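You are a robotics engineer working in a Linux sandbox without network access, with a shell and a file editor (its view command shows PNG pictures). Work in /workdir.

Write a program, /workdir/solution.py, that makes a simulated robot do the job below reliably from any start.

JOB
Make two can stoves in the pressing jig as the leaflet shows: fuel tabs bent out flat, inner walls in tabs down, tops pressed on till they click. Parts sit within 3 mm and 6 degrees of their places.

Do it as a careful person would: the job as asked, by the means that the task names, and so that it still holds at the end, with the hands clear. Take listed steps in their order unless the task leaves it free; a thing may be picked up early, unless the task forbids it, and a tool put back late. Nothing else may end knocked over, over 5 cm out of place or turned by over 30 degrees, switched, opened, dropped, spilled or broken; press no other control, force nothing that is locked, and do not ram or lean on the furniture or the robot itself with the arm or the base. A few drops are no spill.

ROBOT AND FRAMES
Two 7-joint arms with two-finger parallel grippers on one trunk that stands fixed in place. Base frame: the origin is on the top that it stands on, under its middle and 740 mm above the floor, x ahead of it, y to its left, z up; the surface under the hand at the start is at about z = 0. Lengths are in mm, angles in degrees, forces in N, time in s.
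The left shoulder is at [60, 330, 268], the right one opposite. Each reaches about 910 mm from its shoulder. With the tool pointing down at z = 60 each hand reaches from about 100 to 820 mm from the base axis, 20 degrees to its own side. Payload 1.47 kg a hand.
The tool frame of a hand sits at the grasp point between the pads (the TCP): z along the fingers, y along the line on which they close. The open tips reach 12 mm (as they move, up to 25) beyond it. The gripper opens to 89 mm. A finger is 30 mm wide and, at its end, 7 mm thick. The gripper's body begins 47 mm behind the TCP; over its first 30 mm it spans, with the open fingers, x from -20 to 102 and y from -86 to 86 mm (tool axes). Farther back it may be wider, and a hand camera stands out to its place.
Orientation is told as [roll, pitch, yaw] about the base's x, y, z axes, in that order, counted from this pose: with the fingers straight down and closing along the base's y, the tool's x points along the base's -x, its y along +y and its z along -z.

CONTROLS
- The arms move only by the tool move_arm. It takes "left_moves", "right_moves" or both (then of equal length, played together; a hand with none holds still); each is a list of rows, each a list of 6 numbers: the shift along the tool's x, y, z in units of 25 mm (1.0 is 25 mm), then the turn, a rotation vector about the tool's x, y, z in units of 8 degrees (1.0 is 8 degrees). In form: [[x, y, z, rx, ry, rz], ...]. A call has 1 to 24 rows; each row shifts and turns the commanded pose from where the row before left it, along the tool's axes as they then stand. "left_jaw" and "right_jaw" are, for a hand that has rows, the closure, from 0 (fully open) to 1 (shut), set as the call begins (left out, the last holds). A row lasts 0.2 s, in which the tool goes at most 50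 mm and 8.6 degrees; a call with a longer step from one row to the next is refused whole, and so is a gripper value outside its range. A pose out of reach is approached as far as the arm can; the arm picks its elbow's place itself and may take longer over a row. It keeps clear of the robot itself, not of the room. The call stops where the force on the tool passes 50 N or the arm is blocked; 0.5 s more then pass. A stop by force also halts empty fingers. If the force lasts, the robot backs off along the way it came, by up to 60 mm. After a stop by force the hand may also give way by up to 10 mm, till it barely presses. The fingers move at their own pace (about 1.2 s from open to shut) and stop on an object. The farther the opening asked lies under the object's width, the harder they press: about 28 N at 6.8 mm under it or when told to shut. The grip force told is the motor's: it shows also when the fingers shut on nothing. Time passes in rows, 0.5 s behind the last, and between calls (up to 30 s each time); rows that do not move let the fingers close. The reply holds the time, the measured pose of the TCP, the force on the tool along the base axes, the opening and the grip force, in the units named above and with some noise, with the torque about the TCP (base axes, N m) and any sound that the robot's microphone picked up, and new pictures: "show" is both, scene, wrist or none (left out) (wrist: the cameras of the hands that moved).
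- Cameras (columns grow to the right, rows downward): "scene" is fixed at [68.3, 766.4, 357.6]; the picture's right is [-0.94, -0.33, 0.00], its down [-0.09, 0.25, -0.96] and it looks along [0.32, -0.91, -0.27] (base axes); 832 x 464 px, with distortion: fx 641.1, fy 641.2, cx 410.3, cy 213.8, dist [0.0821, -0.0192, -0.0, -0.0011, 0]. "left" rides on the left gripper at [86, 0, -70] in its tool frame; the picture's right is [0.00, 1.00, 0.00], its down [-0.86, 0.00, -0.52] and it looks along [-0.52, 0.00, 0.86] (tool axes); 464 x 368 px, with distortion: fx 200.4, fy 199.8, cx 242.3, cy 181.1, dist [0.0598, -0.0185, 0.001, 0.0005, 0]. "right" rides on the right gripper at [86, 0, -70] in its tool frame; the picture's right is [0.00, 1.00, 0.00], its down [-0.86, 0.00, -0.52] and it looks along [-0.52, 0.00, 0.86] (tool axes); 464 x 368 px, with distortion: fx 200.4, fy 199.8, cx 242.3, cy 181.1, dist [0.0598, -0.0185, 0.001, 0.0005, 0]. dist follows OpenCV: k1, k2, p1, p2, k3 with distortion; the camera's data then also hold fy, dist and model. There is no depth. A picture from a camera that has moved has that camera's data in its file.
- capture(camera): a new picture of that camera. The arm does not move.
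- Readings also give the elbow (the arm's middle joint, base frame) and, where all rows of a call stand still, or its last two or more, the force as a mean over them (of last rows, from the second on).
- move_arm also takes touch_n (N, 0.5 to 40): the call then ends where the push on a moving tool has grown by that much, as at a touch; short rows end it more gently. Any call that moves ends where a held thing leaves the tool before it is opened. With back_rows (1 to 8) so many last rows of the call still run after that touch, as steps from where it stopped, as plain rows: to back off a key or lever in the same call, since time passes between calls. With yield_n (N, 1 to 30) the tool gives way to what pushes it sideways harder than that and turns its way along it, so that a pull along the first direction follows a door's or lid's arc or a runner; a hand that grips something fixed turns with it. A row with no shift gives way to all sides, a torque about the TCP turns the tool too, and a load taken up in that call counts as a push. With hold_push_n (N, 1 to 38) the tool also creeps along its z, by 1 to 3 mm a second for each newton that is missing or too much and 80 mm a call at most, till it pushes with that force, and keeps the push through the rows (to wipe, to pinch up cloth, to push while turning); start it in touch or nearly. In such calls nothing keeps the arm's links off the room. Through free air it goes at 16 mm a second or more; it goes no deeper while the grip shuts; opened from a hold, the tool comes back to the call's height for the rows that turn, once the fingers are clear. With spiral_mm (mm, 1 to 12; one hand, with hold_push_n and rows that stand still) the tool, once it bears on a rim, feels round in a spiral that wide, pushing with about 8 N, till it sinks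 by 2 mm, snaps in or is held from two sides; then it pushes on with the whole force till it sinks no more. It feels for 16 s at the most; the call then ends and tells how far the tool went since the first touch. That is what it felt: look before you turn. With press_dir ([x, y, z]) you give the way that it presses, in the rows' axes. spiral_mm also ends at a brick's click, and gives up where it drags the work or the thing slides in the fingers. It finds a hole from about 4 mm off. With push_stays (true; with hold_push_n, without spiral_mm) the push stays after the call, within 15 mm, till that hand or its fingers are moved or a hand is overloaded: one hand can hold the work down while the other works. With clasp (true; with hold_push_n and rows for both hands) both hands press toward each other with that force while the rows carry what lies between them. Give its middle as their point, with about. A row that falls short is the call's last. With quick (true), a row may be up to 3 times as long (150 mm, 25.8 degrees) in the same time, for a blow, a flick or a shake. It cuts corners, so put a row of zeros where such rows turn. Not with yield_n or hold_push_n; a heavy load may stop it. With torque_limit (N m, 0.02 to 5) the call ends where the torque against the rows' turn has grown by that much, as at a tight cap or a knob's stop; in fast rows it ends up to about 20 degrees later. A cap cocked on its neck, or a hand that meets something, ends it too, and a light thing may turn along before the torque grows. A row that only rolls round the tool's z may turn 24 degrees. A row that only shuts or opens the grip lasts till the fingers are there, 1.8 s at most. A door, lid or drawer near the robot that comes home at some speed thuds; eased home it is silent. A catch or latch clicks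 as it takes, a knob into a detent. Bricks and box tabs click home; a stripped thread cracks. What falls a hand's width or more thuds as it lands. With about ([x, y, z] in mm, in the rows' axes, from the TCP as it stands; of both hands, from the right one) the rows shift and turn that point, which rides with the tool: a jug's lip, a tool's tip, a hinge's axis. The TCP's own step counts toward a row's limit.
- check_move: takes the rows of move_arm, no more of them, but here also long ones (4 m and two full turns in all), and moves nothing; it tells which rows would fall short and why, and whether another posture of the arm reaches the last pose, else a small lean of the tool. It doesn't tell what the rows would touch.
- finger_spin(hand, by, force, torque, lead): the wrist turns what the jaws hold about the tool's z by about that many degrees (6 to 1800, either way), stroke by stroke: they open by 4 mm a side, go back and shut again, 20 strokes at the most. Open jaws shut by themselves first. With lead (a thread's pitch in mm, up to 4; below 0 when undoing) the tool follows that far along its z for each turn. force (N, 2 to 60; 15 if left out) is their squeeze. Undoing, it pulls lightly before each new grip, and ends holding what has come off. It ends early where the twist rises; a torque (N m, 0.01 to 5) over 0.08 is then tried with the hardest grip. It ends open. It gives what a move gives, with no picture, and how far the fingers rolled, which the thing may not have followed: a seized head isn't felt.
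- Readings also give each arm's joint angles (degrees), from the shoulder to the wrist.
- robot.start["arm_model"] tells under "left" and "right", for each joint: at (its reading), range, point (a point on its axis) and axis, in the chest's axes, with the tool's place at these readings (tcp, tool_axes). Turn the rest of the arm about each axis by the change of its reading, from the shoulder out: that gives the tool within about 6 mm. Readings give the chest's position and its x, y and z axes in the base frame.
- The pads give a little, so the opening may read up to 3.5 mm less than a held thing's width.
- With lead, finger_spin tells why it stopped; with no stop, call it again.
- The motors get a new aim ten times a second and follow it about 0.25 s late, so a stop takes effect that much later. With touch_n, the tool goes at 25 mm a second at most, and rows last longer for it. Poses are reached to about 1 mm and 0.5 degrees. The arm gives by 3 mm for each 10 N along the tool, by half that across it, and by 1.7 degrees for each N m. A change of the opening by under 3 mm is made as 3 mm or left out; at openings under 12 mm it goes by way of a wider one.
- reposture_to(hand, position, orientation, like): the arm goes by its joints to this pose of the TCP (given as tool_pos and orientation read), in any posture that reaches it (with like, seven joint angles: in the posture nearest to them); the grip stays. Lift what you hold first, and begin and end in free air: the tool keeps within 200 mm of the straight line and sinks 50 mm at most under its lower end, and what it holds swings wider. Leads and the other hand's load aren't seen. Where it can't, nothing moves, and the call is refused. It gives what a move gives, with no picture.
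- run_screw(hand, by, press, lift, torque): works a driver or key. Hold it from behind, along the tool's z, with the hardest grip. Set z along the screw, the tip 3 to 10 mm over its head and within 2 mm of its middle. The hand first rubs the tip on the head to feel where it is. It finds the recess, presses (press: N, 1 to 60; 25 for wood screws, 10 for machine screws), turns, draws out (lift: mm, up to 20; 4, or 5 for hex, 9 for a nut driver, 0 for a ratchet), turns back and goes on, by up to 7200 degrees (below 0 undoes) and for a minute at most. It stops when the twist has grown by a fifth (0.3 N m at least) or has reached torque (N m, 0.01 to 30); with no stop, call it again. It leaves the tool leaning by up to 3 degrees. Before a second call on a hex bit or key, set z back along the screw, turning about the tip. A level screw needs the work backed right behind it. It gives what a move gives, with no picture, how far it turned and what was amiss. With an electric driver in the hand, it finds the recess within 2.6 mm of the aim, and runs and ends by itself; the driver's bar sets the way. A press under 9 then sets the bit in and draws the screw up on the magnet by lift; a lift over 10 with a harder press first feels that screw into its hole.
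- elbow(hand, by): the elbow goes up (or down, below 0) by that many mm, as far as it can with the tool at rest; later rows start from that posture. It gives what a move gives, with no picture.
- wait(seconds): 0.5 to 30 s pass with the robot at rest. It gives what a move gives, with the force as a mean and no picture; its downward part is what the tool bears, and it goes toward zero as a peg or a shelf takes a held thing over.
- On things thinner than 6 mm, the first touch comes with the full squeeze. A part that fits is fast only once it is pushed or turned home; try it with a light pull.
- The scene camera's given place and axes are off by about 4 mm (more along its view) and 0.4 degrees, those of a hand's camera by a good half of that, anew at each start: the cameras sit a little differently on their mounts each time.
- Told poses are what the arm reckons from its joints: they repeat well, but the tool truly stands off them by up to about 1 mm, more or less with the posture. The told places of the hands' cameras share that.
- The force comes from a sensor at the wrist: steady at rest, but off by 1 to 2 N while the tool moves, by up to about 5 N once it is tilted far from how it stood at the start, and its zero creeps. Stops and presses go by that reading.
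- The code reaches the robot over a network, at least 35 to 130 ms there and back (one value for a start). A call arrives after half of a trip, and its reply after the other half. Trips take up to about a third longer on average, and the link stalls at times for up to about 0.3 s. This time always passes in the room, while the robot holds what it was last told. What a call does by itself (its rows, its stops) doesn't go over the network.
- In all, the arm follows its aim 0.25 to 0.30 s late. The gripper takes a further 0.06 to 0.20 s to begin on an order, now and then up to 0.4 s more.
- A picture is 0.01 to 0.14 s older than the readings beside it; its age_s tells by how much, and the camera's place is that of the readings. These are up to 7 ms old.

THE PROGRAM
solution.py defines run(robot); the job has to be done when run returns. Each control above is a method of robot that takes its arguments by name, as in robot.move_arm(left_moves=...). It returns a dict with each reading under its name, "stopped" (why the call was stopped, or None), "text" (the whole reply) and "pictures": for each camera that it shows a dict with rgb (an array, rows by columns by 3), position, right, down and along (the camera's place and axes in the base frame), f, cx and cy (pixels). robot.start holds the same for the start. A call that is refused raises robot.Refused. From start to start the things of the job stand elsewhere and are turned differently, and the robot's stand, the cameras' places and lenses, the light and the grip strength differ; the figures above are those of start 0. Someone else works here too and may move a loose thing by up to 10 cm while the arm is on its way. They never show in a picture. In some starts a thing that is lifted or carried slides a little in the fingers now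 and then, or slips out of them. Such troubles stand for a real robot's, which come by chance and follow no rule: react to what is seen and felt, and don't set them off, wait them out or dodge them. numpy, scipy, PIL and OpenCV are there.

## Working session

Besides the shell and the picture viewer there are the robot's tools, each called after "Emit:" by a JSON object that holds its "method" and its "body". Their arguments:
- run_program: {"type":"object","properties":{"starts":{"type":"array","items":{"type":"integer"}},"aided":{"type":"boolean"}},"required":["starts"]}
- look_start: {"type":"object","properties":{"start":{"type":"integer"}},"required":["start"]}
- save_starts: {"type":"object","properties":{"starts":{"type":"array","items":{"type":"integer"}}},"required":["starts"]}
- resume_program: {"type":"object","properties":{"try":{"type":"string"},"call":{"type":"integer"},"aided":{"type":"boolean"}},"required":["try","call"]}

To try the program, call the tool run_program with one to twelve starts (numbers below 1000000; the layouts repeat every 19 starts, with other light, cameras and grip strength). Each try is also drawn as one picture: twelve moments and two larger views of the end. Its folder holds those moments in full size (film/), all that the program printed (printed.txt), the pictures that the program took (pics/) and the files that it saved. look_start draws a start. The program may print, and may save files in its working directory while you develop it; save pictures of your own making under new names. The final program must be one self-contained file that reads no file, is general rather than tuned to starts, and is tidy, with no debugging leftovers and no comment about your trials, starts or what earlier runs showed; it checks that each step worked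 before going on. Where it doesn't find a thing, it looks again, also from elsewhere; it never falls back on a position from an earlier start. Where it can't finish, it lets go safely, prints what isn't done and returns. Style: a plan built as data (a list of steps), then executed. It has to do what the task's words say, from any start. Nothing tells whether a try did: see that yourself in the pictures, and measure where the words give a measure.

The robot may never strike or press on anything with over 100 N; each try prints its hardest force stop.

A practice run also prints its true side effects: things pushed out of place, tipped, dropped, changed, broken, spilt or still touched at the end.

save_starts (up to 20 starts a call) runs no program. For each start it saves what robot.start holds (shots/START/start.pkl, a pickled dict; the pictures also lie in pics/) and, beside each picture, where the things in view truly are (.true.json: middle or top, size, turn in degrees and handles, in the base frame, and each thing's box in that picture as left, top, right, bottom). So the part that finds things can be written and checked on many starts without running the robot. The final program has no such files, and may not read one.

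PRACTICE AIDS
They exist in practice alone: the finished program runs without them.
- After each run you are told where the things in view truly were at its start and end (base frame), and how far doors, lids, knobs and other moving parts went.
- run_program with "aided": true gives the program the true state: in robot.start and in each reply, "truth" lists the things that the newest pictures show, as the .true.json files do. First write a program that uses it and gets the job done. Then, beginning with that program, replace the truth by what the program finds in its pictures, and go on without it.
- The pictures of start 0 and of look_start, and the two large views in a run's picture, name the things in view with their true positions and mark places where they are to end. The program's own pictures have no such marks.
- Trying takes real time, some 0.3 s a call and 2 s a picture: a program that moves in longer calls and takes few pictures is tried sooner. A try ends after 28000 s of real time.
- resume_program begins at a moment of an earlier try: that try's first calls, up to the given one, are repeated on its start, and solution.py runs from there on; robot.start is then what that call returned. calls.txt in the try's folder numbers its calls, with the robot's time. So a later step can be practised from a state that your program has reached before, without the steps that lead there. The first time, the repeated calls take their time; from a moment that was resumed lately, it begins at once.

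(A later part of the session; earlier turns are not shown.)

```bash
cd /workdir/dev; ls; wc -l src/*.py; grep -n STOP ../runs/035_start31/log.txt | head; ls ../runs | tail -15
```

```text
build.sh
cam.py
col_harness.py
cover.py
data.py
e1.py
e10.py
e11.py
e12.py
e13.py
e14.py
e15.py
e16.py
e2.py
e3.py
e4.py
e5.py
e6.py
e7.py
e8.py
e9.py
ed.py
fake.py
hooks.py
inject.py
kin.py
last.sh
lying_mc.py
mk.sh
mkinject.py
model.py
mont.py
off.py
ramp.py
rep.sh
src
src_029
src_031
src_032
src_033
src_034
src_035
tr.py
vt.py
walls.py
xlib.py
  166 src/a_base.py
  314 src/b_arm.py
  199 src/c_sight.py
  255 src/d_parts.py
  207 src/e_cell.py
  408 src/f_moves.py
  184 src/g_steps.py
 1733 total
79:[290] STOP move_arm stopped in row 3 (right hand): the force on the tool passed its limit at 50 [([333.9, -19.5, 63.2], [-0.5, 0.1, -30.2], [-0.3, -0.5, 2.9])]
034_start7
034_start8
034_start9
035_start0
035_start10
035_start13
035_start3
035_start31
035_start33
035_start34
035_start37
035_start4
035_start5
035_start7
035_start8
```

```bash
cd /workdir/dev; cat src/a_base.py src/b_arm.py
```

```text
"""Makes two can stoves in the pressing jig.

The hand cameras find the jig and the parts by fitting their outlines. Each inner wall is turned
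over by passing it from hand to hand, and its tabs are bent on an edge of the jig.
Lengths are in mm, angles in degrees and forces in N.
"""
from contextlib import suppress
from copy import copy
from dataclasses import dataclass, replace
from functools import cached_property

import cv2
import numpy as np
from scipy.ndimage import gaussian_filter
from scipy.spatial.transform import Rotation

EX, EY, UP = np.eye(3)
COLOURS = ("green", "yellow")

# The board and what is fixed on it, about the middle of the jig, x away from the robot.
BOARD_Z, BOARD_HALF = 9.0, (150.0, 370.0)
JIG_Z, JIG_HALF = 39.0, (55.0, 125.0)
WELL_Z, WELL_Y, WELL_RADIUS = 29.0, 65.0, 30.3
LABEL_X, LABEL_HALF = -44.0, (7.0, 22.0)
POST_Z, POST_X, POST_Y, POST_RADIUS = 29.0, -70.0, 190.0, 18.0
RAIL_Z, RAIL_X = 29.0, 142.0
LEAFLET_X, LEAFLET_Z, LEAFLET_SLOPE = 167.0, 270.0, 0.47

# Furniture stands at both ends of the table: how far sideways the hands go, park and look for parts.
TABLE_HALF, PARKING_Y, SEARCH_Y = 600.0, 500.0, 520.0

# The robot's own posts, as (x, y, radius, height).
COLUMNS = ((60.0, 330.0, 68.0, 340.0), (60.0, -330.0, 68.0, 340.0), (0.0, 0.0, 45.0, 900.0))
FOREARM_ROOM = 120.0

# A hand camera's place, and its right, down and viewing directions as columns, in the tool's axes.
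CAMERA_IN_TOOL = np.array([86.0, 0.0, -70.0])
CAMERA_AXES = np.array([[0.0, -0.856, -0.517], [1.0, 0.0, 0.0], [0.0, -0.517, 0.856]])
FULL_OPENING, SQUEEZE = 89.0, 15.0
CRUISE_Z, CLUTTER_Z, VIEWING_Z = 100.0, 60.0, 52.0

APPROACH = 50.0
ATTEMPTS = 6
MOST_CREEP = 36.0

# In a stove: the heights of the parts' middles, and those below which the parts are hidden.
SEAT_Z = {"bottom": 42.5, "wall": 48.0, "top": 57.0}
HIDDEN_Z = {"bottom": 42.0, "wall": 58.0, "top": 60.0}
DOME_HEIGHT, LID_DEPTH = 9.3, 4.4

# How deep the fingers hold a wall to bend a tab, and how far it leans away from the jig meanwhile.
BENDING_DEPTH, OPENING_LEAN, FLATTENING_LEAN = 22.5, 28.0, -3.0

SURVEY_PLACES = (((280, 380), (400, 270), (260, 150), (400, 20)), ((380, 380), (290, 270), (400, 150), (280, 20)))
LEAST_MATCH, LEAST_OUTLINE = 100.0, 0.42
LEAST_IN_STOVE = {"bottom": 0.42, "wall": 0.38, "top": 0.5}
MAP_CELL = 4
TINTS = {"green": np.array([-0.45, 0.25]), "yellow": np.array([0.12, 0.7]),
         "metal": np.array([-0.22, -0.2]), "orange": np.array([0.14, 0.16])}


class Trouble(Exception):
    """A step did not work out."""


class NoWay(Trouble):
    """An arm cannot get to a pose."""


class Bump(Trouble):
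    """A hand met something that was not known to be there."""


def unit(v):
    return v / np.maximum(np.linalg.norm(v, axis=-1, keepdims=True), 1e-9)


def ramp(x, low, high):
    return np.clip((x - low) / (high - low), 0, 1)


def heading(degrees):
    a = np.radians(degrees)
    return np.stack([np.cos(a), np.sin(a), np.zeros_like(a)], -1)


def bearing(v):
    return float(np.degrees(np.arctan2(v[1], v[0])))


def angle_between(a, b):
    return float(np.degrees(np.arccos(np.clip(unit(a) @ unit(b), -1, 1))))


def level(p, z=0.0):
    return np.array([p[0], p[1], z], float)


def turn(axis, degrees):
    return Rotation.from_rotvec(unit(np.asarray(axis, float)) * np.radians(degrees)[..., None]).as_matrix()


def swing(a, b):
    """The smallest turn that takes the direction a to the direction b."""
    return turn(np.cross(a, b) + 1e-9 * np.roll(a, 1), angle_between(a, b))


def frame(z, x):
    """Axes with the given z, and x as near to the given one as can be."""
    z = unit(np.asarray(z, float))
    x = unit(x - z * np.sum(x * z, -1, keepdims=True))
    return np.stack([x, np.cross(z, x), z], -1)


def grid(*ranges):
    """All combinations of the given values, as one flat array for each."""
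    return [values.ravel() for values in np.meshgrid(*ranges, indexing="ij")]


def tool_axes(yaw, pitch=0.0, roll=0.0):
    angles = np.stack(np.broadcast_arrays(roll, pitch, yaw), -1)
    return Rotation.from_euler("xyz", angles, degrees=True).as_matrix() * [-1, 1, -1]


def tool_angles(axes):
    return Rotation.from_matrix(axes * [-1, 1, -1]).as_euler("xyz", degrees=True)


def reach_of_tips(opening):
    """How far the finger tips stand out beyond the TCP."""
    return float(np.interp(opening, [0, 15, 30, 43, 57, 70, 89], [24.5, 25.1, 24.9, 23.7, 21.6, 18.9, 12.1]))


def hand_points(opening):
    """Points on the outside of the fingers, the gripper and its camera, in the tool's axes."""
    tip, half = reach_of_tips(opening), opening / 2
    points = [(x, side * (half + out), tip - back)
              for back in (0, 7, 14, 22, 30, 38) for out in (0, 8 + 0.22 * back)
              for x in (-15, -7.5, 0, 7.5, 15) for side in (-1, 1)]
    points += [(x, side * y, z) for y, z in ((half + 30, tip - 50), (half + 42, -47), (86, -77))
               for x in (-20, 20) for side in (-1, 1)]
    points += [(x, y, z) for x in (-42, 42) for y in (-42, 42) for z in (-77, -150, -260)]
    points += [(x, y, z) for x in (70, 106) for y in (-22, 22) for z in (-50, -95)]
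    return np.array(points, float)


def finger_pieces(opening):
    """Convex pieces that hold the fingers and their links, in the tool's axes."""
    tip, half = reach_of_tips(opening), opening / 2
    pad = [(x, half + out, tip - back) for x in (-16, 16) for out, back in ((-1, -1), (8, -1), (-1, 44), (17, 44))]
    link = [(x, y, z) for x in (-18, 18) for y, z in ((half, tip - 40), (half + 30, tip - 42), (half + 48, -40), (5, -47))]
    return [np.array(piece) * [1, side, 1] for piece in (pad, link) for side in (-1, 1)]


def box_distance(p, low, high):
    d = np.maximum(np.asarray(low) - p, p - np.asarray(high))
    return np.linalg.norm(np.maximum(d, 0), axis=-1) + np.minimum(d.max(-1), 0)


def cylinder_distance(p, foot, axis, radius, height):
    along = (p - foot) @ axis
    side = np.linalg.norm(p - foot - along[..., None] * axis, axis=-1) - radius
    end = np.maximum(-along, along - height)
    return np.hypot(np.maximum(side, 0), np.maximum(end, 0)) + np.minimum(np.maximum(side, end), 0)


def give_way(force):
    """The level shift that takes a sideways force off the tool."""
    return unit(level(force)) * np.clip((np.linalg.norm(force[:2]) - 0.5) * 0.4, 0, 1.2)


class Chain:
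    """An arm's kinematics, for many postures at once."""

    def __init__(self, model, chest, side):
        self.side, self.chest = side, np.array(chest, float)
        self.at, self.range = np.array(model["at"]), np.array(model["range"])
        self.points, self.axes = np.array(model["point"]), unit(np.array(model["axis"]))
        self.tcp, self.tool = np.array(model["tcp"]), np.array(model["tool_axes"]).T

    def forward(self, q):
        R, t = np.tile(np.eye(3), (len(q), 1, 1)), np.tile(self.chest, (len(q), 1))
        axes, points = [], []
        for i, (axis, point) in enumerate(zip(self.axes, self.points)):
            axes.append(R @ axis)
            points.append(R @ point + t)
            R = R @ Rotation.from_rotvec(np.radians(q[:, i] - self.at[i])[:, None] * axis).as_matrix()
            t = points[-1] - R @ point
        return R @ self.tcp + t, R @ self.tool, np.stack(axes, 1), np.stack(points, 1)

    def solve(self, p, R):
        """Elbow-up postures for tool poses, and how many degrees each keeps from the joints' ends."""
        p, R = np.reshape(p, (-1, 3)), np.reshape(R, (-1, 3, 3))
        wrist = p - 150 * R[:, :, 2] - self.points[0]
        q = np.tile([0.0, 0, 0, 120, 0, 70, 0], (len(p), 1))
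        q[:, 0] = -self.side * np.degrees(np.arctan2(wrist[:, 1], wrist[:, 0]))
        for i in range(36):
            P, Q, axes, points = self.forward(q)
            if i in (0, 4):
                twist = np.swapaxes(Q, 1, 2) @ R
                spin = np.degrees(np.arctan2(twist[:, 1, 0] - twist[:, 0, 1], twist[:, 0, 0] + twist[:, 1, 1]))
                q[:, 6] += spin * np.sign(self.axes[6] @ self.tool[:, 2])
                continue
            error = np.hstack([(p - P) / 300, Rotation.from_matrix(R @ np.swapaxes(Q, 1, 2)).as_rotvec()])
            J = np.concatenate([np.cross(axes, P[:, None] - points) / 300, axes], 2)
            J[:, 2] = 0
            step = (J @ np.linalg.solve(np.swapaxes(J, 1, 2) @ J + 1e-4 * np.eye(6), error[..., None]))[..., 0]
            q += np.degrees(step * np.minimum(1, 0.4 / (np.abs(step).max(1, keepdims=True) + 1e-9)))
        q = (q + 180) % 360 - 180
        margin = np.minimum(q - self.range[:, 0], self.range[:, 1] - q).min(1)
        forearm = points[:, 3, None, :2] + np.linspace(0, 1, 8)[:, None] * (points[:, 5] - points[:, 3])[:, None, :2]
        margin = np.minimum(margin, (np.linalg.norm(forearm, axis=-1).min(1) - FOREARM_ROOM) / 2)
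        return q, np.where(np.linalg.norm(error, axis=1) < 0.01, margin, -180.0)


@dataclass
class Viewpoints:
    p: np.ndarray
    R: np.ndarray
    q: np.ndarray
    toward: np.ndarray
    worth: np.ndarray


class Arm:
    """One arm with its gripper and camera. It keeps track of the pose it was last told."""

    def __init__(self, cell, name):
        self.cell, self.name, self.side = cell, name, 1 if name == "left" else -1
        start = cell.robot.start
        self.chain = Chain(start["arm_model"][name], start["chest position"], self.side)
        self.aim = self.pose()
        self.mount_error = np.zeros(6)
        self.wood_tint = np.zeros(2)
        self.force_zero = np.zeros(3)
        self.held, self.span = None, 0.0

    def reading(self, key):
        return np.array(self.cell.readings[f"{self.name}_{key}"], float)

    def pose(self):
        roll, pitch, yaw = self.reading("orientation")
        return self.reading("tool_pos"), tool_axes(yaw, pitch, roll)

    def opening(self):
        return float(self.reading("width"))

    def rows_to(self, p, R, step):
        p0, R0 = self.aim
        twist = Rotation.from_matrix(R0.T @ R).as_rotvec()
        n = int(np.ceil(max(np.linalg.norm(p - p0) / step, np.degrees(np.linalg.norm(twist)) / 7, 1)))
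        rows = []
        for i in range(n):
            now = R0 @ Rotation.from_rotvec(twist * i / n).as_matrix()
            rows.append(np.r_[now.T @ (p - p0) / 25, np.degrees(twist) / 8] / n)
        return [row.tolist() for row in rows]

    def move(self, p, R=None, step=35.0, rest=0, touch=None):
        """Goes in a straight line, by step mm a row. Tells whether it got there unstopped."""
        R = self.aim[1] if R is None else R
        rows = self.rows_to(p, R, step) + [[0.0] * 6] * rest
        options = {"touch_n": touch} if touch else {}
        self.aim = np.array(p, float), R
        while rows:
            count = 24 if len(rows) >= 24 + rest else max(len(rows) - rest, 0) if len(rows) > 24 else 24
            reply = self.cell.call("move_arm", **{f"{self.name}_moves": rows[:count]}, **options)
            rows = rows[count:]
            if reply["stopped"]:
                self.aim = self.pose()
                return False
        at, axes = self.pose()
        give = 3 + np.linalg.norm(self.force()) / 1.5
        if np.linalg.norm(at - p) > give or np.degrees(Rotation.from_matrix(axes.T @ R).magnitude()) > 3:
            self.aim = at, axes
            return False
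        return True

    def settle(self, p, R=None, touch=None):
        """Goes to a pose in free air and takes out what error is left."""
        R = self.aim[1] if R is None else R
        if not self.move(p, R, 15.0, 2, touch) and touch:
            return False
        for _ in range(2):
            if np.linalg.norm(self.pose()[0] - p) > 0.45:
                self.aim = self.pose()[0], self.aim[1]
                self.move(p, R, 15.0, 2)
        return np.linalg.norm(self.pose()[0] - p) < 2

    def force(self):
        key = "mean force" if f"{self.name}_mean force" in self.cell.readings else "contact_force"
        return self.reading(key) - self.force_zero

    def tare(self):
        if f"{self.name}_mean force" not in self.cell.readings:
            self.move(self.aim[0], rest=2)
        self.force_zero = self.force_zero + self.force()

    def nudge(self, shift):
        """A small step. Gives the place reached and the force on the tool there."""
        self.move(self.aim[0] + shift, step=2.0, rest=2)
        return self.pose()[0], self.force()

    def set_jaws(self, opening):
        closure = float(np.clip(1 - opening / FULL_OPENING, 0, 1))
        self.cell.call("move_arm", **{f"{self.name}_moves": [[0.0] * 6], f"{self.name}_jaw": closure})
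        return self.opening()

    def joint_way(self, q):
        """How far the joints have to turn to these postures."""
        return np.abs(q - self.reading("joint angles")).max(-1)

    def outline(self, opening):
        """Points on the hand and on what it holds, in the tool's axes."""
        points = hand_points(opening)
        if self.held is None:
            return points
        middle, axes = self.held.in_tool
        return np.vstack([points, middle + self.held.shape.rings(12).reshape(-1, 3) @ axes.T])

    def pose_for(self, middle, axes):
        """The tool pose that gives the held part this pose."""
        R = axes @ self.held.in_tool[1].T
        return middle - R @ self.held.in_tool[0], R

    def take_hold(self, part, span):
        """Shuts the fingers on a part where it is span wide."""
        opening = self.set_jaws(span - SQUEEZE)
        if abs(opening - span) > 3.5:
            self.set_jaws(span + 14)
            raise Trouble(f"the fingers shut to {opening:.0f} mm, not on the {part}")
        for other in self.cell.parts.values():
            other.fresh = False
        self.held, self.span = part, span
        self.note_hold(part.middle, part.axes)

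    def note_hold(self, middle, axes):
        """Notes how the part sits in the fingers, which centre it and square it up."""
        p, R = self.pose()
        axes = R.T @ axes
        square = axes[:, 2] * ([1, 0, 1] if self.span == self.held.shape.width else EY)
        self.held.in_tool = (middle - p) @ R * [1, 0, 1], swing(axes[:, 2], square) @ axes
        self.follow_hold()

    def let_go(self):
        self.held = None
        self.set_jaws(self.span + 14)

    def hold_depth(self):
        """How far the finger tips reach down a part that is held along its axis."""
        return self.held.shape.height / 2 + reach_of_tips(self.span) - self.held.in_tool[0][2]

    def follow_hold(self):
        """Moves the held part along with the tool, and notices when it is gone."""
        part, (p, R) = self.held, self.pose()
        part.middle, part.axes = p + R @ part.in_tool[0], R @ part.in_tool[1]
        if self.opening() < self.span - 6:
            self.held, self.aim = None, (p, R)
            part.lost = self.cell.parts_in_doubt = True
            raise Trouble(f"the {part} slipped out of the fingers")

    def feel_down(self, lowest, force, step=0.8):
        """Lowers the tool to a height, giving way sideways. Tells whether this force stopped it earlier."""
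        for _ in range(int((self.pose()[0][2] - lowest + force) / step) + 8):
            felt = self.force()
            if felt[2] >= force or self.pose()[0][2] <= lowest:
                break
            self.nudge(give_way(felt) - step * UP)
        return self.force()[2] >= force

    def raised(self, p, R, z=CRUISE_Z):
        """The places over these poses at which the hand keeps above a height."""
        lowest = p[..., 2] + (R[..., 2, :] @ self.outline(self.opening()).T).min(-1)
        return p + np.maximum(z - lowest, 0)[..., None] * UP

    def ease(self, *poses):
        """How well the arm takes these lists of poses one after the other, and the first postures."""
        solved = [self.chain.solve(p, R) for p, R in poses]
        margin = np.min([m for _, m in solved], 0)
        for (a, _), (b, _) in zip(solved, solved[1:]):
            margin[np.abs(a - b).max(1) > 100] = -180
        return margin, solved[0][0]

    def travel(self, p, R, depth=0):
        """Goes by the joints to a pose in free air, by way of higher poses where that is safer."""
        q, margin = self.chain.solve(p, R)
        if margin[0] < 0:
            raise NoWay(f"the {self.name} arm cannot reach a pose")
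        share = np.linspace(0, 1, 21)[:, None]
        way, axes = self.chain.forward(self.reading("joint angles") * (1 - share) + q * share)[:2]
        outline = self.outline(self.opening())
        room = self.cell.room(self, way, axes, outline)
        if depth < 2 and room[2:-2].min() < min(25, room[0] - 4, room[-1] - 4):
            middle = (way[0] + p) / 2
            vias = np.array([middle + [out, 0, up] for up in (40, 90, 150) for out in (0, 50, 110)])
            via_axes = np.tile(axes[10], (len(vias), 1, 1))
            worth = np.minimum(self.cell.room(self, vias, via_axes, outline), 70)
            worth[self.chain.solve(vias, via_axes)[1] < 3] = -np.inf
            if worth.max() > room[2:-2].min():
                self.travel(vias[np.argmax(worth)], axes[10], depth + 1)
                return self.travel(p, R, depth + 1)
        reply = self.cell.call("reposture_to", hand=self.name, position=np.asarray(p, float).tolist(),
                               orientation=tool_angles(R).tolist(), like=q[0].tolist())
        self.aim = np.array(p, float), R
        if reply["stopped"] or np.linalg.norm(self.pose()[0] - p) > 5:
            self.aim = self.pose()
            raise Bump(f"the {self.name} arm was stopped on its way")

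    def rise(self):
        above = self.raised(*self.aim)
        if above[2] > self.aim[0][2] + 3:
            self.move(above)

    def go(self, p, R):
        """Goes up, across and down to a pose in free air, feeling its way where loose things may stand."""
        self.cell.make_way(self)
        self.rise()
        self.travel(self.raised(p, R), R)
        safe = self.raised(p, R, CLUTTER_Z)
        if safe[2] > p[2] + 15:
            self.move(safe, R)
        if not self.move(p, R, rest=2, touch=8 if safe[2] > p[2] else None):
            raise (Bump if self.cell.readings["stopped"] else NoWay)(f"the {self.name} arm fell short of a pose")

    def parking(self):
        jig = self.cell.jig
        return np.array([450, jig.middle[1] + self.side * PARKING_Y if jig else self.side * 400, 330])

    def parked(self):
        return bool(np.linalg.norm(self.aim[0] - self.parking()) < 20)

    def park(self):
        if not self.parked():
            self.rise()
            self.travel(self.parking(), tool_axes(self.side * 90))

    def viewpoints(self, target, distance, asides=(-0.75, -0.4, 0, 0.4, 0.75)):
        """Tool poses that show a point aslant, out of the hand's own shadow, with the hand above loose parts."""
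        yaw, pitch, aside, far = grid(np.arange(0, 360, 20), (5, 20, 40), asides, distance + np.array([0, 20, 40]))
        R = tool_axes(yaw, pitch)
        ray = unit(np.stack([aside, np.full_like(aside, -0.25), np.ones_like(aside)], -1)) @ CAMERA_AXES.T
        toward = -(R @ ray[..., None])[..., 0]
        p = target + far[:, None] * toward - R @ CAMERA_IN_TOOL
        margin, q = self.ease((self.raised(p, R), R), (p, R))
        sight = target + np.linspace(50, distance, 5)[:, None] * toward[:, None]
        usable = (margin > 6) & (self.cell.room(self, p, R, self.outline(FULL_OPENING)) > 14)
        usable &= self.cell.distance(sight, self).min(1) > 5
        light = np.linalg.norm((p - 100 * R[:, :, 2] - target)[:, :2], axis=1)
        slant = np.degrees(np.arccos(toward[:, 2]))
        worth = np.minimum(light, 140) / 4 - np.abs(slant - 36) - (far - distance) / 4 + np.minimum(margin, 25) / 5
        worth -= 3 * (self.raised(p, R, VIEWING_Z) - p)[:, 2]
        return Viewpoints(p[usable], R[usable], q[usable], toward[usable], worth[usable])

    def look_at(self, target, count=3, distance=135, all_round=False):
        """Takes pictures of a point from well different sides; all round, with the hand turned too."""
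        self.cell.make_way(self)
        if self.opening() < FULL_OPENING - 5:
            self.rise()
            self.set_jaws(FULL_OPENING)
        options = self.viewpoints(target, distance, (0,)) if all_round else self.viewpoints(target, distance)
        apart, views = np.full(len(options.p), 55.0), []
        for _ in range(count + 5):
            if len(views) == count or not np.isfinite(options.worth).any():
                break
            best = int(np.argmax(options.worth + apart - self.joint_way(options.q) / (200 if all_round else 25)))
            try:
                self.go(options.p[best], options.R[best])
            except (NoWay, Bump):
                options.worth[np.abs(options.q - options.q[best]).max(1) < 25] = -np.inf
                continue
            views.append(self.picture())
            sides = options.R[:, :, 1] if all_round else options.toward
            angles = np.degrees(np.arccos(np.clip(sides @ sides[best], -1, 1)))
            apart = np.minimum(apart, angles * (0.6 if all_round else 1))
        return views

    def picture(self):
        reply = self.cell.call("capture", camera=self.name)
        return View(reply["pictures"][self.name], self, self.pose(), self.opening())
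```

```bash
cd /workdir/dev; cat src/f_moves.py
```

```text
@dataclass
class Grips:
    """Tool poses to take a part in where it is span wide, each with a gap to come in with and a worth."""
    p: np.ndarray
    R: np.ndarray
    span: float
    gap: np.ndarray
    worth: np.ndarray
    approach: np.ndarray


def grips_from_above(part, depths, closing=None, leans=(0,)):
    """Grips with the tips so far below the part's upper end, closing any way or the given one."""
    up = part.upper_axis
    spin, depth, gap, lean = grid(np.arange(0, 360, 15) if closing is None else (0, 180), depths, (14, 9, 6), leans)
    R = turn(up, spin) @ frame(-up, EX if closing is None else np.cross(closing, up)) @ turn(EY, lean)
    p = part.middle + (part.shape.height / 2 - depth)[:, None] * up - reach_of_tips(part.shape.width) * R[:, :, 2]
    return Grips(p, R, part.shape.width, gap, gap - 1.5 * np.abs(depth - depths[0]) - np.abs(lean) / 3, up)


def grips_aslant(part):
    """Grips that also get at a standing part close to an arm's column."""
    return grips_from_above(part, np.array([0.6, 0.52]) * part.shape.height, leans=(0, 15, -15, 30, 42))


def grips_past_tabs(wall):
    """Grips on a wall with its tabs up. They lean if they can, so that the pads' edges pass well under two tabs."""
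    attitudes = np.array([(lean, spin) for lean in (30, 20, 40) for spin in (0, -10, 10)] + [(12, 0), (6, 0), (0, 0)])
    tab, attitude, flip, length, gap = grid(range(3), range(len(attitudes)), (0, 180), (18, 13), (21, 13, 8))
    lean, spin = attitudes[attitude].T
    R = wall.axes @ tool_axes(120 * tab + spin, lean)
    past_axis = np.interp(lean, (0, 20, 40), (3.5, -1, -3.5)) - np.abs(spin) / 10
    edge = wall.middle + wall.shape.height / 2 * wall.axis + past_axis[:, None] * unit(np.cross(R[:, :, 1], -wall.axis))
    p = edge - 15 * R[:, :, 0] + (length - reach_of_tips(wall.shape.width))[:, None] * R[:, :, 2]
    worth = length + np.minimum(gap, 17) * 1.5 - (lean - 30) ** 2 / 20 - np.abs(spin) - flip / 60
    return Grips(p, R @ turn(UP, flip), wall.shape.width, gap, worth, wall.axis)


def grips_across(part):
    """Grips on a lying part, which leave its crown free for the other hand and keep off a wall's tabs."""
    roll, past_axis, gap = grid((0, -15, 15, -30, 30), (8, 4), (24, 16, 10))
    down = frame(part.crown, -UP)[:, 0]
    R = turn(part.crown, roll) @ frame(down, -part.crown)
    p = part.middle + 9 * part.shape.tube * part.crown + (past_axis - reach_of_tips(part.shape.width))[:, None] * R[:, :, 2]
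    return Grips(p, R, part.shape.width, gap, gap + 3 * past_axis - np.abs(roll) / 3, -down)


def grips_endwise(part):
    """Grips on a lying part by its two ends."""
    roll, flip, past_axis, gap = grid((0, -20, 20, -40, 40), (0, 180), (4, 0), (14, 8))
    down = frame(part.crown, -UP)[:, 0]
    R = turn(part.crown, roll) @ frame(down, np.cross(part.crown, down)) @ turn(UP, flip)
    p = part.middle + (past_axis - reach_of_tips(part.shape.height))[:, None] * R[:, :, 2]
    return Grips(p, R, part.shape.height, gap, gap + past_axis - np.abs(roll) / 3, -down)


def rank_grips(cell, part, grips, later):
    """The grips that a hand gets to, as (arm, index), the best first."""
    room = np.zeros(len(grips.p))
    for gap in np.unique(grips.gap):
        some = grips.gap == gap
        outline = np.vstack([hand_points(grips.span + gap), hand_points(grips.span)])
        room[some] = np.min([cell.room(None, grips.p[some] + back * grips.approach, grips.R[some], outline, part)
                             for back in (0, 15, 30, APPROACH)], 0)
    free = np.flatnonzero(room > 0)
    p, R, options = grips.p[free], grips.R[free], []
    for arm in cell.arms if len(free) else ():
        before = p + APPROACH * grips.approach
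        margin, q = arm.ease((arm.raised(before, R), R), (before, R), (p, R))
        worth = (grips.worth[free] + 4 * np.minimum(room[free], 8) + np.minimum(margin, 30) / 3 - arm.joint_way(q) / 60
                 + arm.side * part.middle[1] / 25 + 5 * (not arm.parked()) + (later(arm, p, R) if later else 0))
        for hand, axes in part.failed_grips:
            alike = np.abs(np.sum(R * axes, 1)).min(1) > 0.97
            worth -= (5 + 25 * alike) if hand is arm else 10 * alike
        options += [(worth[i], arm, free[i]) for i in np.flatnonzero((margin > 3) & np.isfinite(worth))]
    return [option[1:] for option in sorted(options, key=lambda option: -option[0])]


def pick_up(cell, part, grips, later=None):
    """Takes a part in the best grip, by either hand. later(arm, p, R) adds how well grips suit what follows."""
    options = rank_grips(cell, part, grips, later)
    while options:
        arm, i = options[0]
        try:
            arm.go(grips.p[i] + APPROACH * grips.approach, grips.R[i])
        except NoWay:
            options = [(hand, k) for hand, k in options if hand is not arm or np.sum(grips.R[k] * grips.R[i]) < 2.9]
            continue
        part.failed_grips += ((arm, grips.R[i]),)
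        check_still_there(arm, part)
        arm.set_jaws(grips.span + grips.gap[i])
        if not arm.settle(grips.p[i], touch=5):
            if np.linalg.norm(arm.pose()[0] - grips.p[i]) > 2.5:
                arm.move(grips.p[i] + APPROACH * grips.approach)
                raise Bump(f"the fingers met something on their way to the {part}")
            arm.move(arm.pose()[0] + grips.approach, grips.R[i])
        arm.take_hold(part, grips.span)
        arm.move(arm.aim[0] + APPROACH * grips.approach, step=15, rest=2)
        part.failed_grips = ()
        return arm
    raise NoWay(f"no hand gets at the {part}")


def take_from_above(cell, part, depths, at_tab=False, later=None):
    """Takes a standing part along its axis. From an awkward place it is first moved to a free spot."""
    def take():
        return pick_up(cell, part, grips_from_above(part, depths, part.tab(part.flat_tabs) if at_tab else None), later)

    with suppress(NoWay):
        return take()
    set_down(cell, pick_up(cell, part, grips_aslant(part)))
    if angle_between(cell.find(part.colour, part.kind).crown, UP) > 45:
        raise Trouble(f"the {part} has tipped over")
    return take()


def check_still_there(arm, part):
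    seen = replace(part)
    found = seen.refit([arm.picture()], (5, 3, 2), (3, 3, 0.5, 0.5, 0.5))
    if found < 0.25 or np.linalg.norm(seen.middle - part.middle) > 6:
        raise Trouble(f"the {part} is no longer where it was")


def check_hold(arm, view):
    """Looks whether the part has slid in the fingers, and allows for that. Tells whether it was made out.

    One picture tells distance less well than direction, so a small shift along the line of sight counts less.
    """
    part, fits = arm.held, []
    for reaches, tilt in (((7, 5, 3), 4), ((7, 5, 3, 2), 0.01), ((14, 10, 7, 5, 3), 0.01)):
        seen = replace(part)
        seen.refit([view], reaches, (4, 4, 4, tilt, tilt))
        fits.append((seen.refit([view], (3, 2, 2), (2, 2, 2, 3, 3)), seen))
    found, seen = max(fits, key=lambda fit: fit[0] - 0.02 * np.linalg.norm(fit[1].middle - part.middle))
    if found > LEAST_OUTLINE:
        seen.line_up([view], part.axis, 4.5)
        ray = unit(part.middle - view.place)
        farther = (seen.middle - part.middle) @ ray
        arm.note_hold(seen.middle - 0.7 * farther * (abs(farther) < 3.5) * ray, seen.axes)
    return found > LEAST_OUTLINE


def check_aim(cell, arm):
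    """Corrects the hold and the jig's place by a last look, since the board is loose."""
    view = arm.picture()
    if not check_hold(arm, view):
        raise Trouble(f"the {arm.held} does not sit in the fingers as it should")
    if not cell.refit_jig([view], spread=1.5):
        cell.jig_in_doubt = True
        raise Trouble("the jig is no longer where it was")


def resting_axes(arm):
    """The held part's axes as it is put down: on the end away from the hand, or lying if it is held across."""
    along = arm.held.in_tool[1][2, 2]
    down = np.sign(along) * arm.held.axis if abs(along) > 0.6 else arm.pose()[1][:, 2]
    return swing(down, -UP) @ arm.held.axes


def carry_over(cell, arm, middle, height):
    """Brings the held part to a height over a place, turned about the vertical as suits the arm best."""
    part = arm.held
    p, R = arm.pose_for(middle, turn(UP, np.arange(0, 360, 15)) @ resting_axes(arm))
    margin, q = arm.ease((arm.raised(p + height * UP, R), R), (p, R))
    room = np.min([cell.room(arm, p, R, hand_points(arm.span + gap)) for gap in (0, 14)], 0)
    worth = np.minimum(margin, 35) + 2 * np.minimum(room, 20) - arm.joint_way(q) / 15
    for i in np.argsort(-worth)[:8]:
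        if margin[i] > 3:
            with suppress(NoWay):
                return arm.go(p[i] + height * UP, R[i])
    raise NoWay(f"the {arm.name} arm cannot bring the {part} to its place")


def hold_over(arm, middle):
    """Holds the part with its middle at a place in free air, and takes the force there as zero."""
    if not arm.settle(*arm.pose_for(middle, resting_axes(arm)), touch=5):
        raise Bump(f"the {arm.held} cannot be brought to its place")
    arm.tare()


def lower_part(arm, z, force, step=0.8):
    """Lowers the held part's middle to a height. Tells whether this force stopped it earlier."""
    return arm.feel_down(z + arm.pose()[0][2] - arm.held.middle[2], force, step)


def release(arm):
    arm.aim = arm.pose()[0], arm.aim[1]
    arm.let_go()
    arm.move(arm.aim[0] + APPROACH * UP, step=15)


def set_down(cell, arm):
    """Puts the held part on a free spot of the board."""
    part = arm.held
    height = part.shape.height / 2 if abs(resting_axes(arm)[2, 2]) > 0.9 else part.shape.width / 2 + 3
    for spot in cell.free_spots(arm):
        middle = spot + height * UP
        try:
            carry_over(cell, arm, middle, 25)
            check_hold(arm, arm.picture())
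            hold_over(arm, middle + 7 * UP)
        except (NoWay, Bump):
            continue
        if not lower_part(arm, middle[2] - 10, 2.0, 1.5):
            raise Trouble(f"the {part} did not meet the board")
        return release(arm)
    raise Trouble(f"there is no place to set the {part} down")


def hand_over(cell, giver):
    """The other hand takes the part by its crown, with its fingers across the giver's."""
    part, taker = giver.held, cell.other(giver)
    x, y, z, slope, spin, flip = grid((340, 390), (-40, 40), (210, 260, 310), (-25, 0, 25), np.arange(0, 360, 30), (-1, 1))
    middle = np.stack([x, y, z], -1).astype(float)
    toward = turn(EX, slope) @ (EY * taker.side)
    start = frame(part.crown, giver.aim[1][:, 1])
    give_p, give_R = giver.pose_for(middle, frame(toward, EX) @ turn(UP, spin) @ start.T @ part.axes)
    take_R = frame(-toward, give_R[:, :, 1] * flip[:, None])
    take_p = middle + (reach_of_tips(part.shape.width) - 0.1 * part.shape.height) * toward
    back = APPROACH * toward
    margin = np.minimum(giver.ease((give_p, give_R), (give_p - back, give_R))[0],
                        taker.ease((take_p + back, take_R), (take_p, take_R))[0])
    room = np.minimum(*(cell.room(None, p, R, hand_points(66)) for p, R in ((give_p, give_R), (take_p, take_R))))
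    worth = np.minimum(margin, 35) + np.minimum(room - 50, 0) - z / 15 + 3 * cell.random.random(len(z))
    giver.rise()
    for _ in range(20):
        i = int(np.argmax(worth))
        try:
            taker.park()
            giver.travel(give_p[i], give_R[i])
            taker.travel(take_p[i] + back[i], take_R[i])
        except NoWay:
            worth[i] = -np.inf
            worth[(z <= z[i]) & (slope == slope[i])] -= 3
            continue
        taker.set_jaws(part.shape.width + 18)
        if not taker.settle(take_p[i], touch=5):
            taker.move(take_p[i] + back[i])
            raise Trouble(f"the {part} was not where the other hand reached for it")
        in_giver, giver.held = part.in_tool, None
        try:
            taker.take_hold(part, part.shape.width)
        except Trouble:
            giver.held, part.in_tool = part, in_giver
            taker.move(take_p[i] + back[i])
            raise
        giver.set_jaws(part.shape.width + 24)
        giver.move(give_p[i] - back[i], step=15)
        giver.park()
        return taker
    raise Trouble(f"the hands cannot meet to turn the {part} over")


def take_to_turn(cell, part):
    """Takes a lying or upturned part so that its crown is free. One that lies in a narrow place is moved first."""
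    if angle_between(part.crown, UP) > 135:
        return pick_up(cell, part, grips_past_tabs(part) if part.shape.tube else grips_aslant(part))
    with suppress(NoWay):
        return pick_up(cell, part, grips_across(part))
    set_down(cell, pick_up(cell, part, grips_endwise(part)))
    raise Trouble(f"the {part} lay in a narrow place and had to be moved")


def stand(cell, colour, kind):
    """Finds a part, and sees to it that it stands with its crown up."""
    part = cell.find(colour, kind)
    if angle_between(part.crown, UP) > 45:
        set_down(cell, hand_over(cell, take_to_turn(cell, part)))
        if angle_between(cell.find(colour, kind).crown, UP) > 45:
            raise Trouble(f"the {part} does not stand the right way up")
    return part


@dataclass
class Edge:
    """The middle of one of the jig's long edges, where a tab is bent."""
    point: np.ndarray
    inward: np.ndarray

    @classmethod
    def of(cls, jig, side):
        return cls(jig.point(side * JIG_HALF[0], 0, JIG_Z), -side * jig.axes[:, 0])

    def wall_pose(self, wall, over, up, lean):
        """The wall's pose, leaning away from the jig, with its rim at the next tab so far over the edge and above it."""
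        tilt = turn(np.cross(self.inward, UP), lean)
        axis, outward = tilt @ -UP, tilt @ self.inward
        middle = self.point + over * self.inward + up * UP - (axis * wall.shape.height + outward * wall.shape.width) / 2
        return middle, frame(axis, outward) @ turn(UP, -120 * wall.flat_tabs)

    def tool_pose(self, arm, over, up, lean=FLATTENING_LEAN):
        return arm.pose_for(*self.wall_pose(arm.held, over, up, lean))

    def offset(self, arm, lean=FLATTENING_LEAN):
        """How far the held wall's rim stands over the edge and above it, by reckoning."""
        return np.array([self.inward, UP]) @ (arm.pose()[0] - self.tool_pose(arm, 0, 0, lean)[0])

    def worth(self, cell, arm, wall, in_tool):
        """How well an arm works here with a wall in each of these holds.

        At the far edge the loaded arm springs back toward the jig, so that the edge does not skip the tab.
        """
        poses = []
        for over, up, lean in ((3, 70, OPENING_LEAN), (0, -6, OPENING_LEAN), (-2, -7, FLATTENING_LEAN)):
            middle, axes = self.wall_pose(wall, over, up, lean)
            R = axes @ np.swapaxes(in_tool[1], 1, 2)
            poses.append((middle - (R @ in_tool[0][..., None])[..., 0], R))
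        margin = arm.ease(*poses)[0]
        room = np.min([cell.room(None, p + 12 * UP, R, hand_points(wall.shape.width), wall) for p, R in poses], 0)
        return np.where((margin > 5) & (room > 4), np.minimum(margin, 30) / 2 + 40 * (self.inward[0] < 0), -np.inf)


def touch_with_rim(arm, edge, over, lean=FLATTENING_LEAN):
    """Lowers the wall till its rim meets the jig. Gives the height at which it does, by reckoning."""
    arm.move(*edge.tool_pose(arm, over, 12, lean))
    arm.settle(*edge.tool_pose(arm, over, 4 if lean > 0 else 2.5, lean))
    arm.tare()
    if arm.pose()[0][2] > arm.aim[0][2] + 1 or not arm.feel_down(edge.tool_pose(arm, over, -5, lean)[0][2], 1.5, 1.2):
        raise Trouble("the wall's rim did not meet the jig where it should")
    return edge.offset(arm, lean)[1]


def open_tab(arm, edge):
    """Pushes the leaning wall down till the edge slides off its rim onto the tab and bends it half way.

    Gives how far the rim then stands over the edge by reckoning, where in truth it has just cleared it.
    """
    touch_with_rim(arm, edge, 3.5, OPENING_LEAN)
    first_touch = arm.pose()[0]
    for count in range(45):
        force, push = arm.force(), min(8.5 + 0.3 * max(count - 12, 0), 16)
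        sunk, over = (arm.pose()[0] - first_touch) @ arm.held.axis, edge.offset(arm, OPENING_LEAN)[0]
        if sunk > 4.0:
            arm.move(*edge.tool_pose(arm, over - 1, 12, OPENING_LEAN), step=6)
            return over
        if abs(over) > 7:
            break
        down = np.clip((push - force[2]) * 0.35, -1, 1.5 if sunk < 1.5 else 0.8)
        out = np.clip((-force @ edge.inward - (0.2 if sunk < 1.5 else 1.0)) * 0.4, -0.7, 0.7)
        arm.nudge(-down * UP - out * edge.inward)
    raise Trouble("the jig's edge did not catch the tab")


def press_tab(arm, edge, over, rim):
    """Lowers the upright wall along the jig's side till the opened tab lies flat on the jig's top.

    Gives the height that the rim got down to by reckoning, or None if the tab was not met.
    """
    arm.move(*edge.tool_pose(arm, over + 8, rim + 2))
    arm.settle(*edge.tool_pose(arm, over, rim + 1.5))
    arm.nudge(-3 * UP)
    for _ in range(8):
        if -arm.force() @ edge.inward > 1.0 or arm.force()[2] > 2.5:
            break
        arm.nudge(0.8 * edge.inward)
    depth, bending = rim - edge.offset(arm)[1], 6.0
    for _ in range(24):
        force, before = arm.force(), depth
        if depth > 6.5 or force[2] > (7 if depth < 1.2 else 14 if depth < 5.2 else bending + 3.5):
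            break
        against_side = -force @ edge.inward
        arm.nudge(0.4 * (int(against_side < 1.0) - int(against_side > 3.0)) * edge.inward - 0.8 * UP)
        depth = rim - edge.offset(arm)[1]
        if before + 0.4 < depth < 5.4 and force[2] > 2:
            bending = arm.force()[2]
    push = arm.force()[2]
    arm.move(*edge.tool_pose(arm, edge.offset(arm)[0] - 1.5, 12), step=6)
    return rim - depth if push > 3 and depth > 1.2 else None


def flatten_tab(arm, edge, over):
    """Presses the opened tab. Tells whether it lies flat, which shows in how far the rim gets below the jig's top."""
    rim = touch_with_rim(arm, edge, over + 6)
    over += rim * np.sin(np.radians(OPENING_LEAN)) - 2.0
    for _ in range(3):
        lowest, rim_before = press_tab(arm, edge, over, rim), rim
        if lowest is None or rim - lowest < 4:
            break
        rim = touch_with_rim(arm, edge, over + 8)
        if min(rim, rim_before) - lowest > 5.3:
            return True
    return False


def press(cell, place, most, done=lambda: False, drag=None):
    """Presses on a place with the shut fingers, till done() or up to a force, and then drags it if asked to."""
    arm = max(cell.arms, key=lambda arm: arm.side * place[1])
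    R = tool_axes(np.arange(0, 360, 15))
    p = np.tile(place + reach_of_tips(0) * UP, (len(R), 1))
    margin, q = arm.ease((arm.raised(p, R), R), (p, R))
    best = np.argmax(np.minimum(margin, 40) - arm.joint_way(q) / 15 + cell.random.random(len(R)))
    arm.go(p[best] + APPROACH * UP, R[best])
    arm.set_jaws(0)
    if not arm.settle(p[best] + 4 * UP, touch=4):
        arm.move(arm.aim[0] + 3 * UP, rest=2)
    arm.tare()
    for _ in range(60):
        force = arm.force()
        if done() or force[2] > most or arm.pose()[0][2] < p[best, 2] - 8:
            break
        arm.nudge(give_way(force) - (0.0 if np.linalg.norm(force[:2]) > 3 else 1.0) * UP)
    push = arm.force()[2]
    if drag is not None:
        arm.nudge(drag)
    while arm.force()[2] > 4 and arm.aim[0][2] < p[best, 2] + 15:
        arm.nudge(give_way(arm.force()) + 2 * UP)
    arm.move(arm.aim[0] + APPROACH * UP, step=12)
    return push
```

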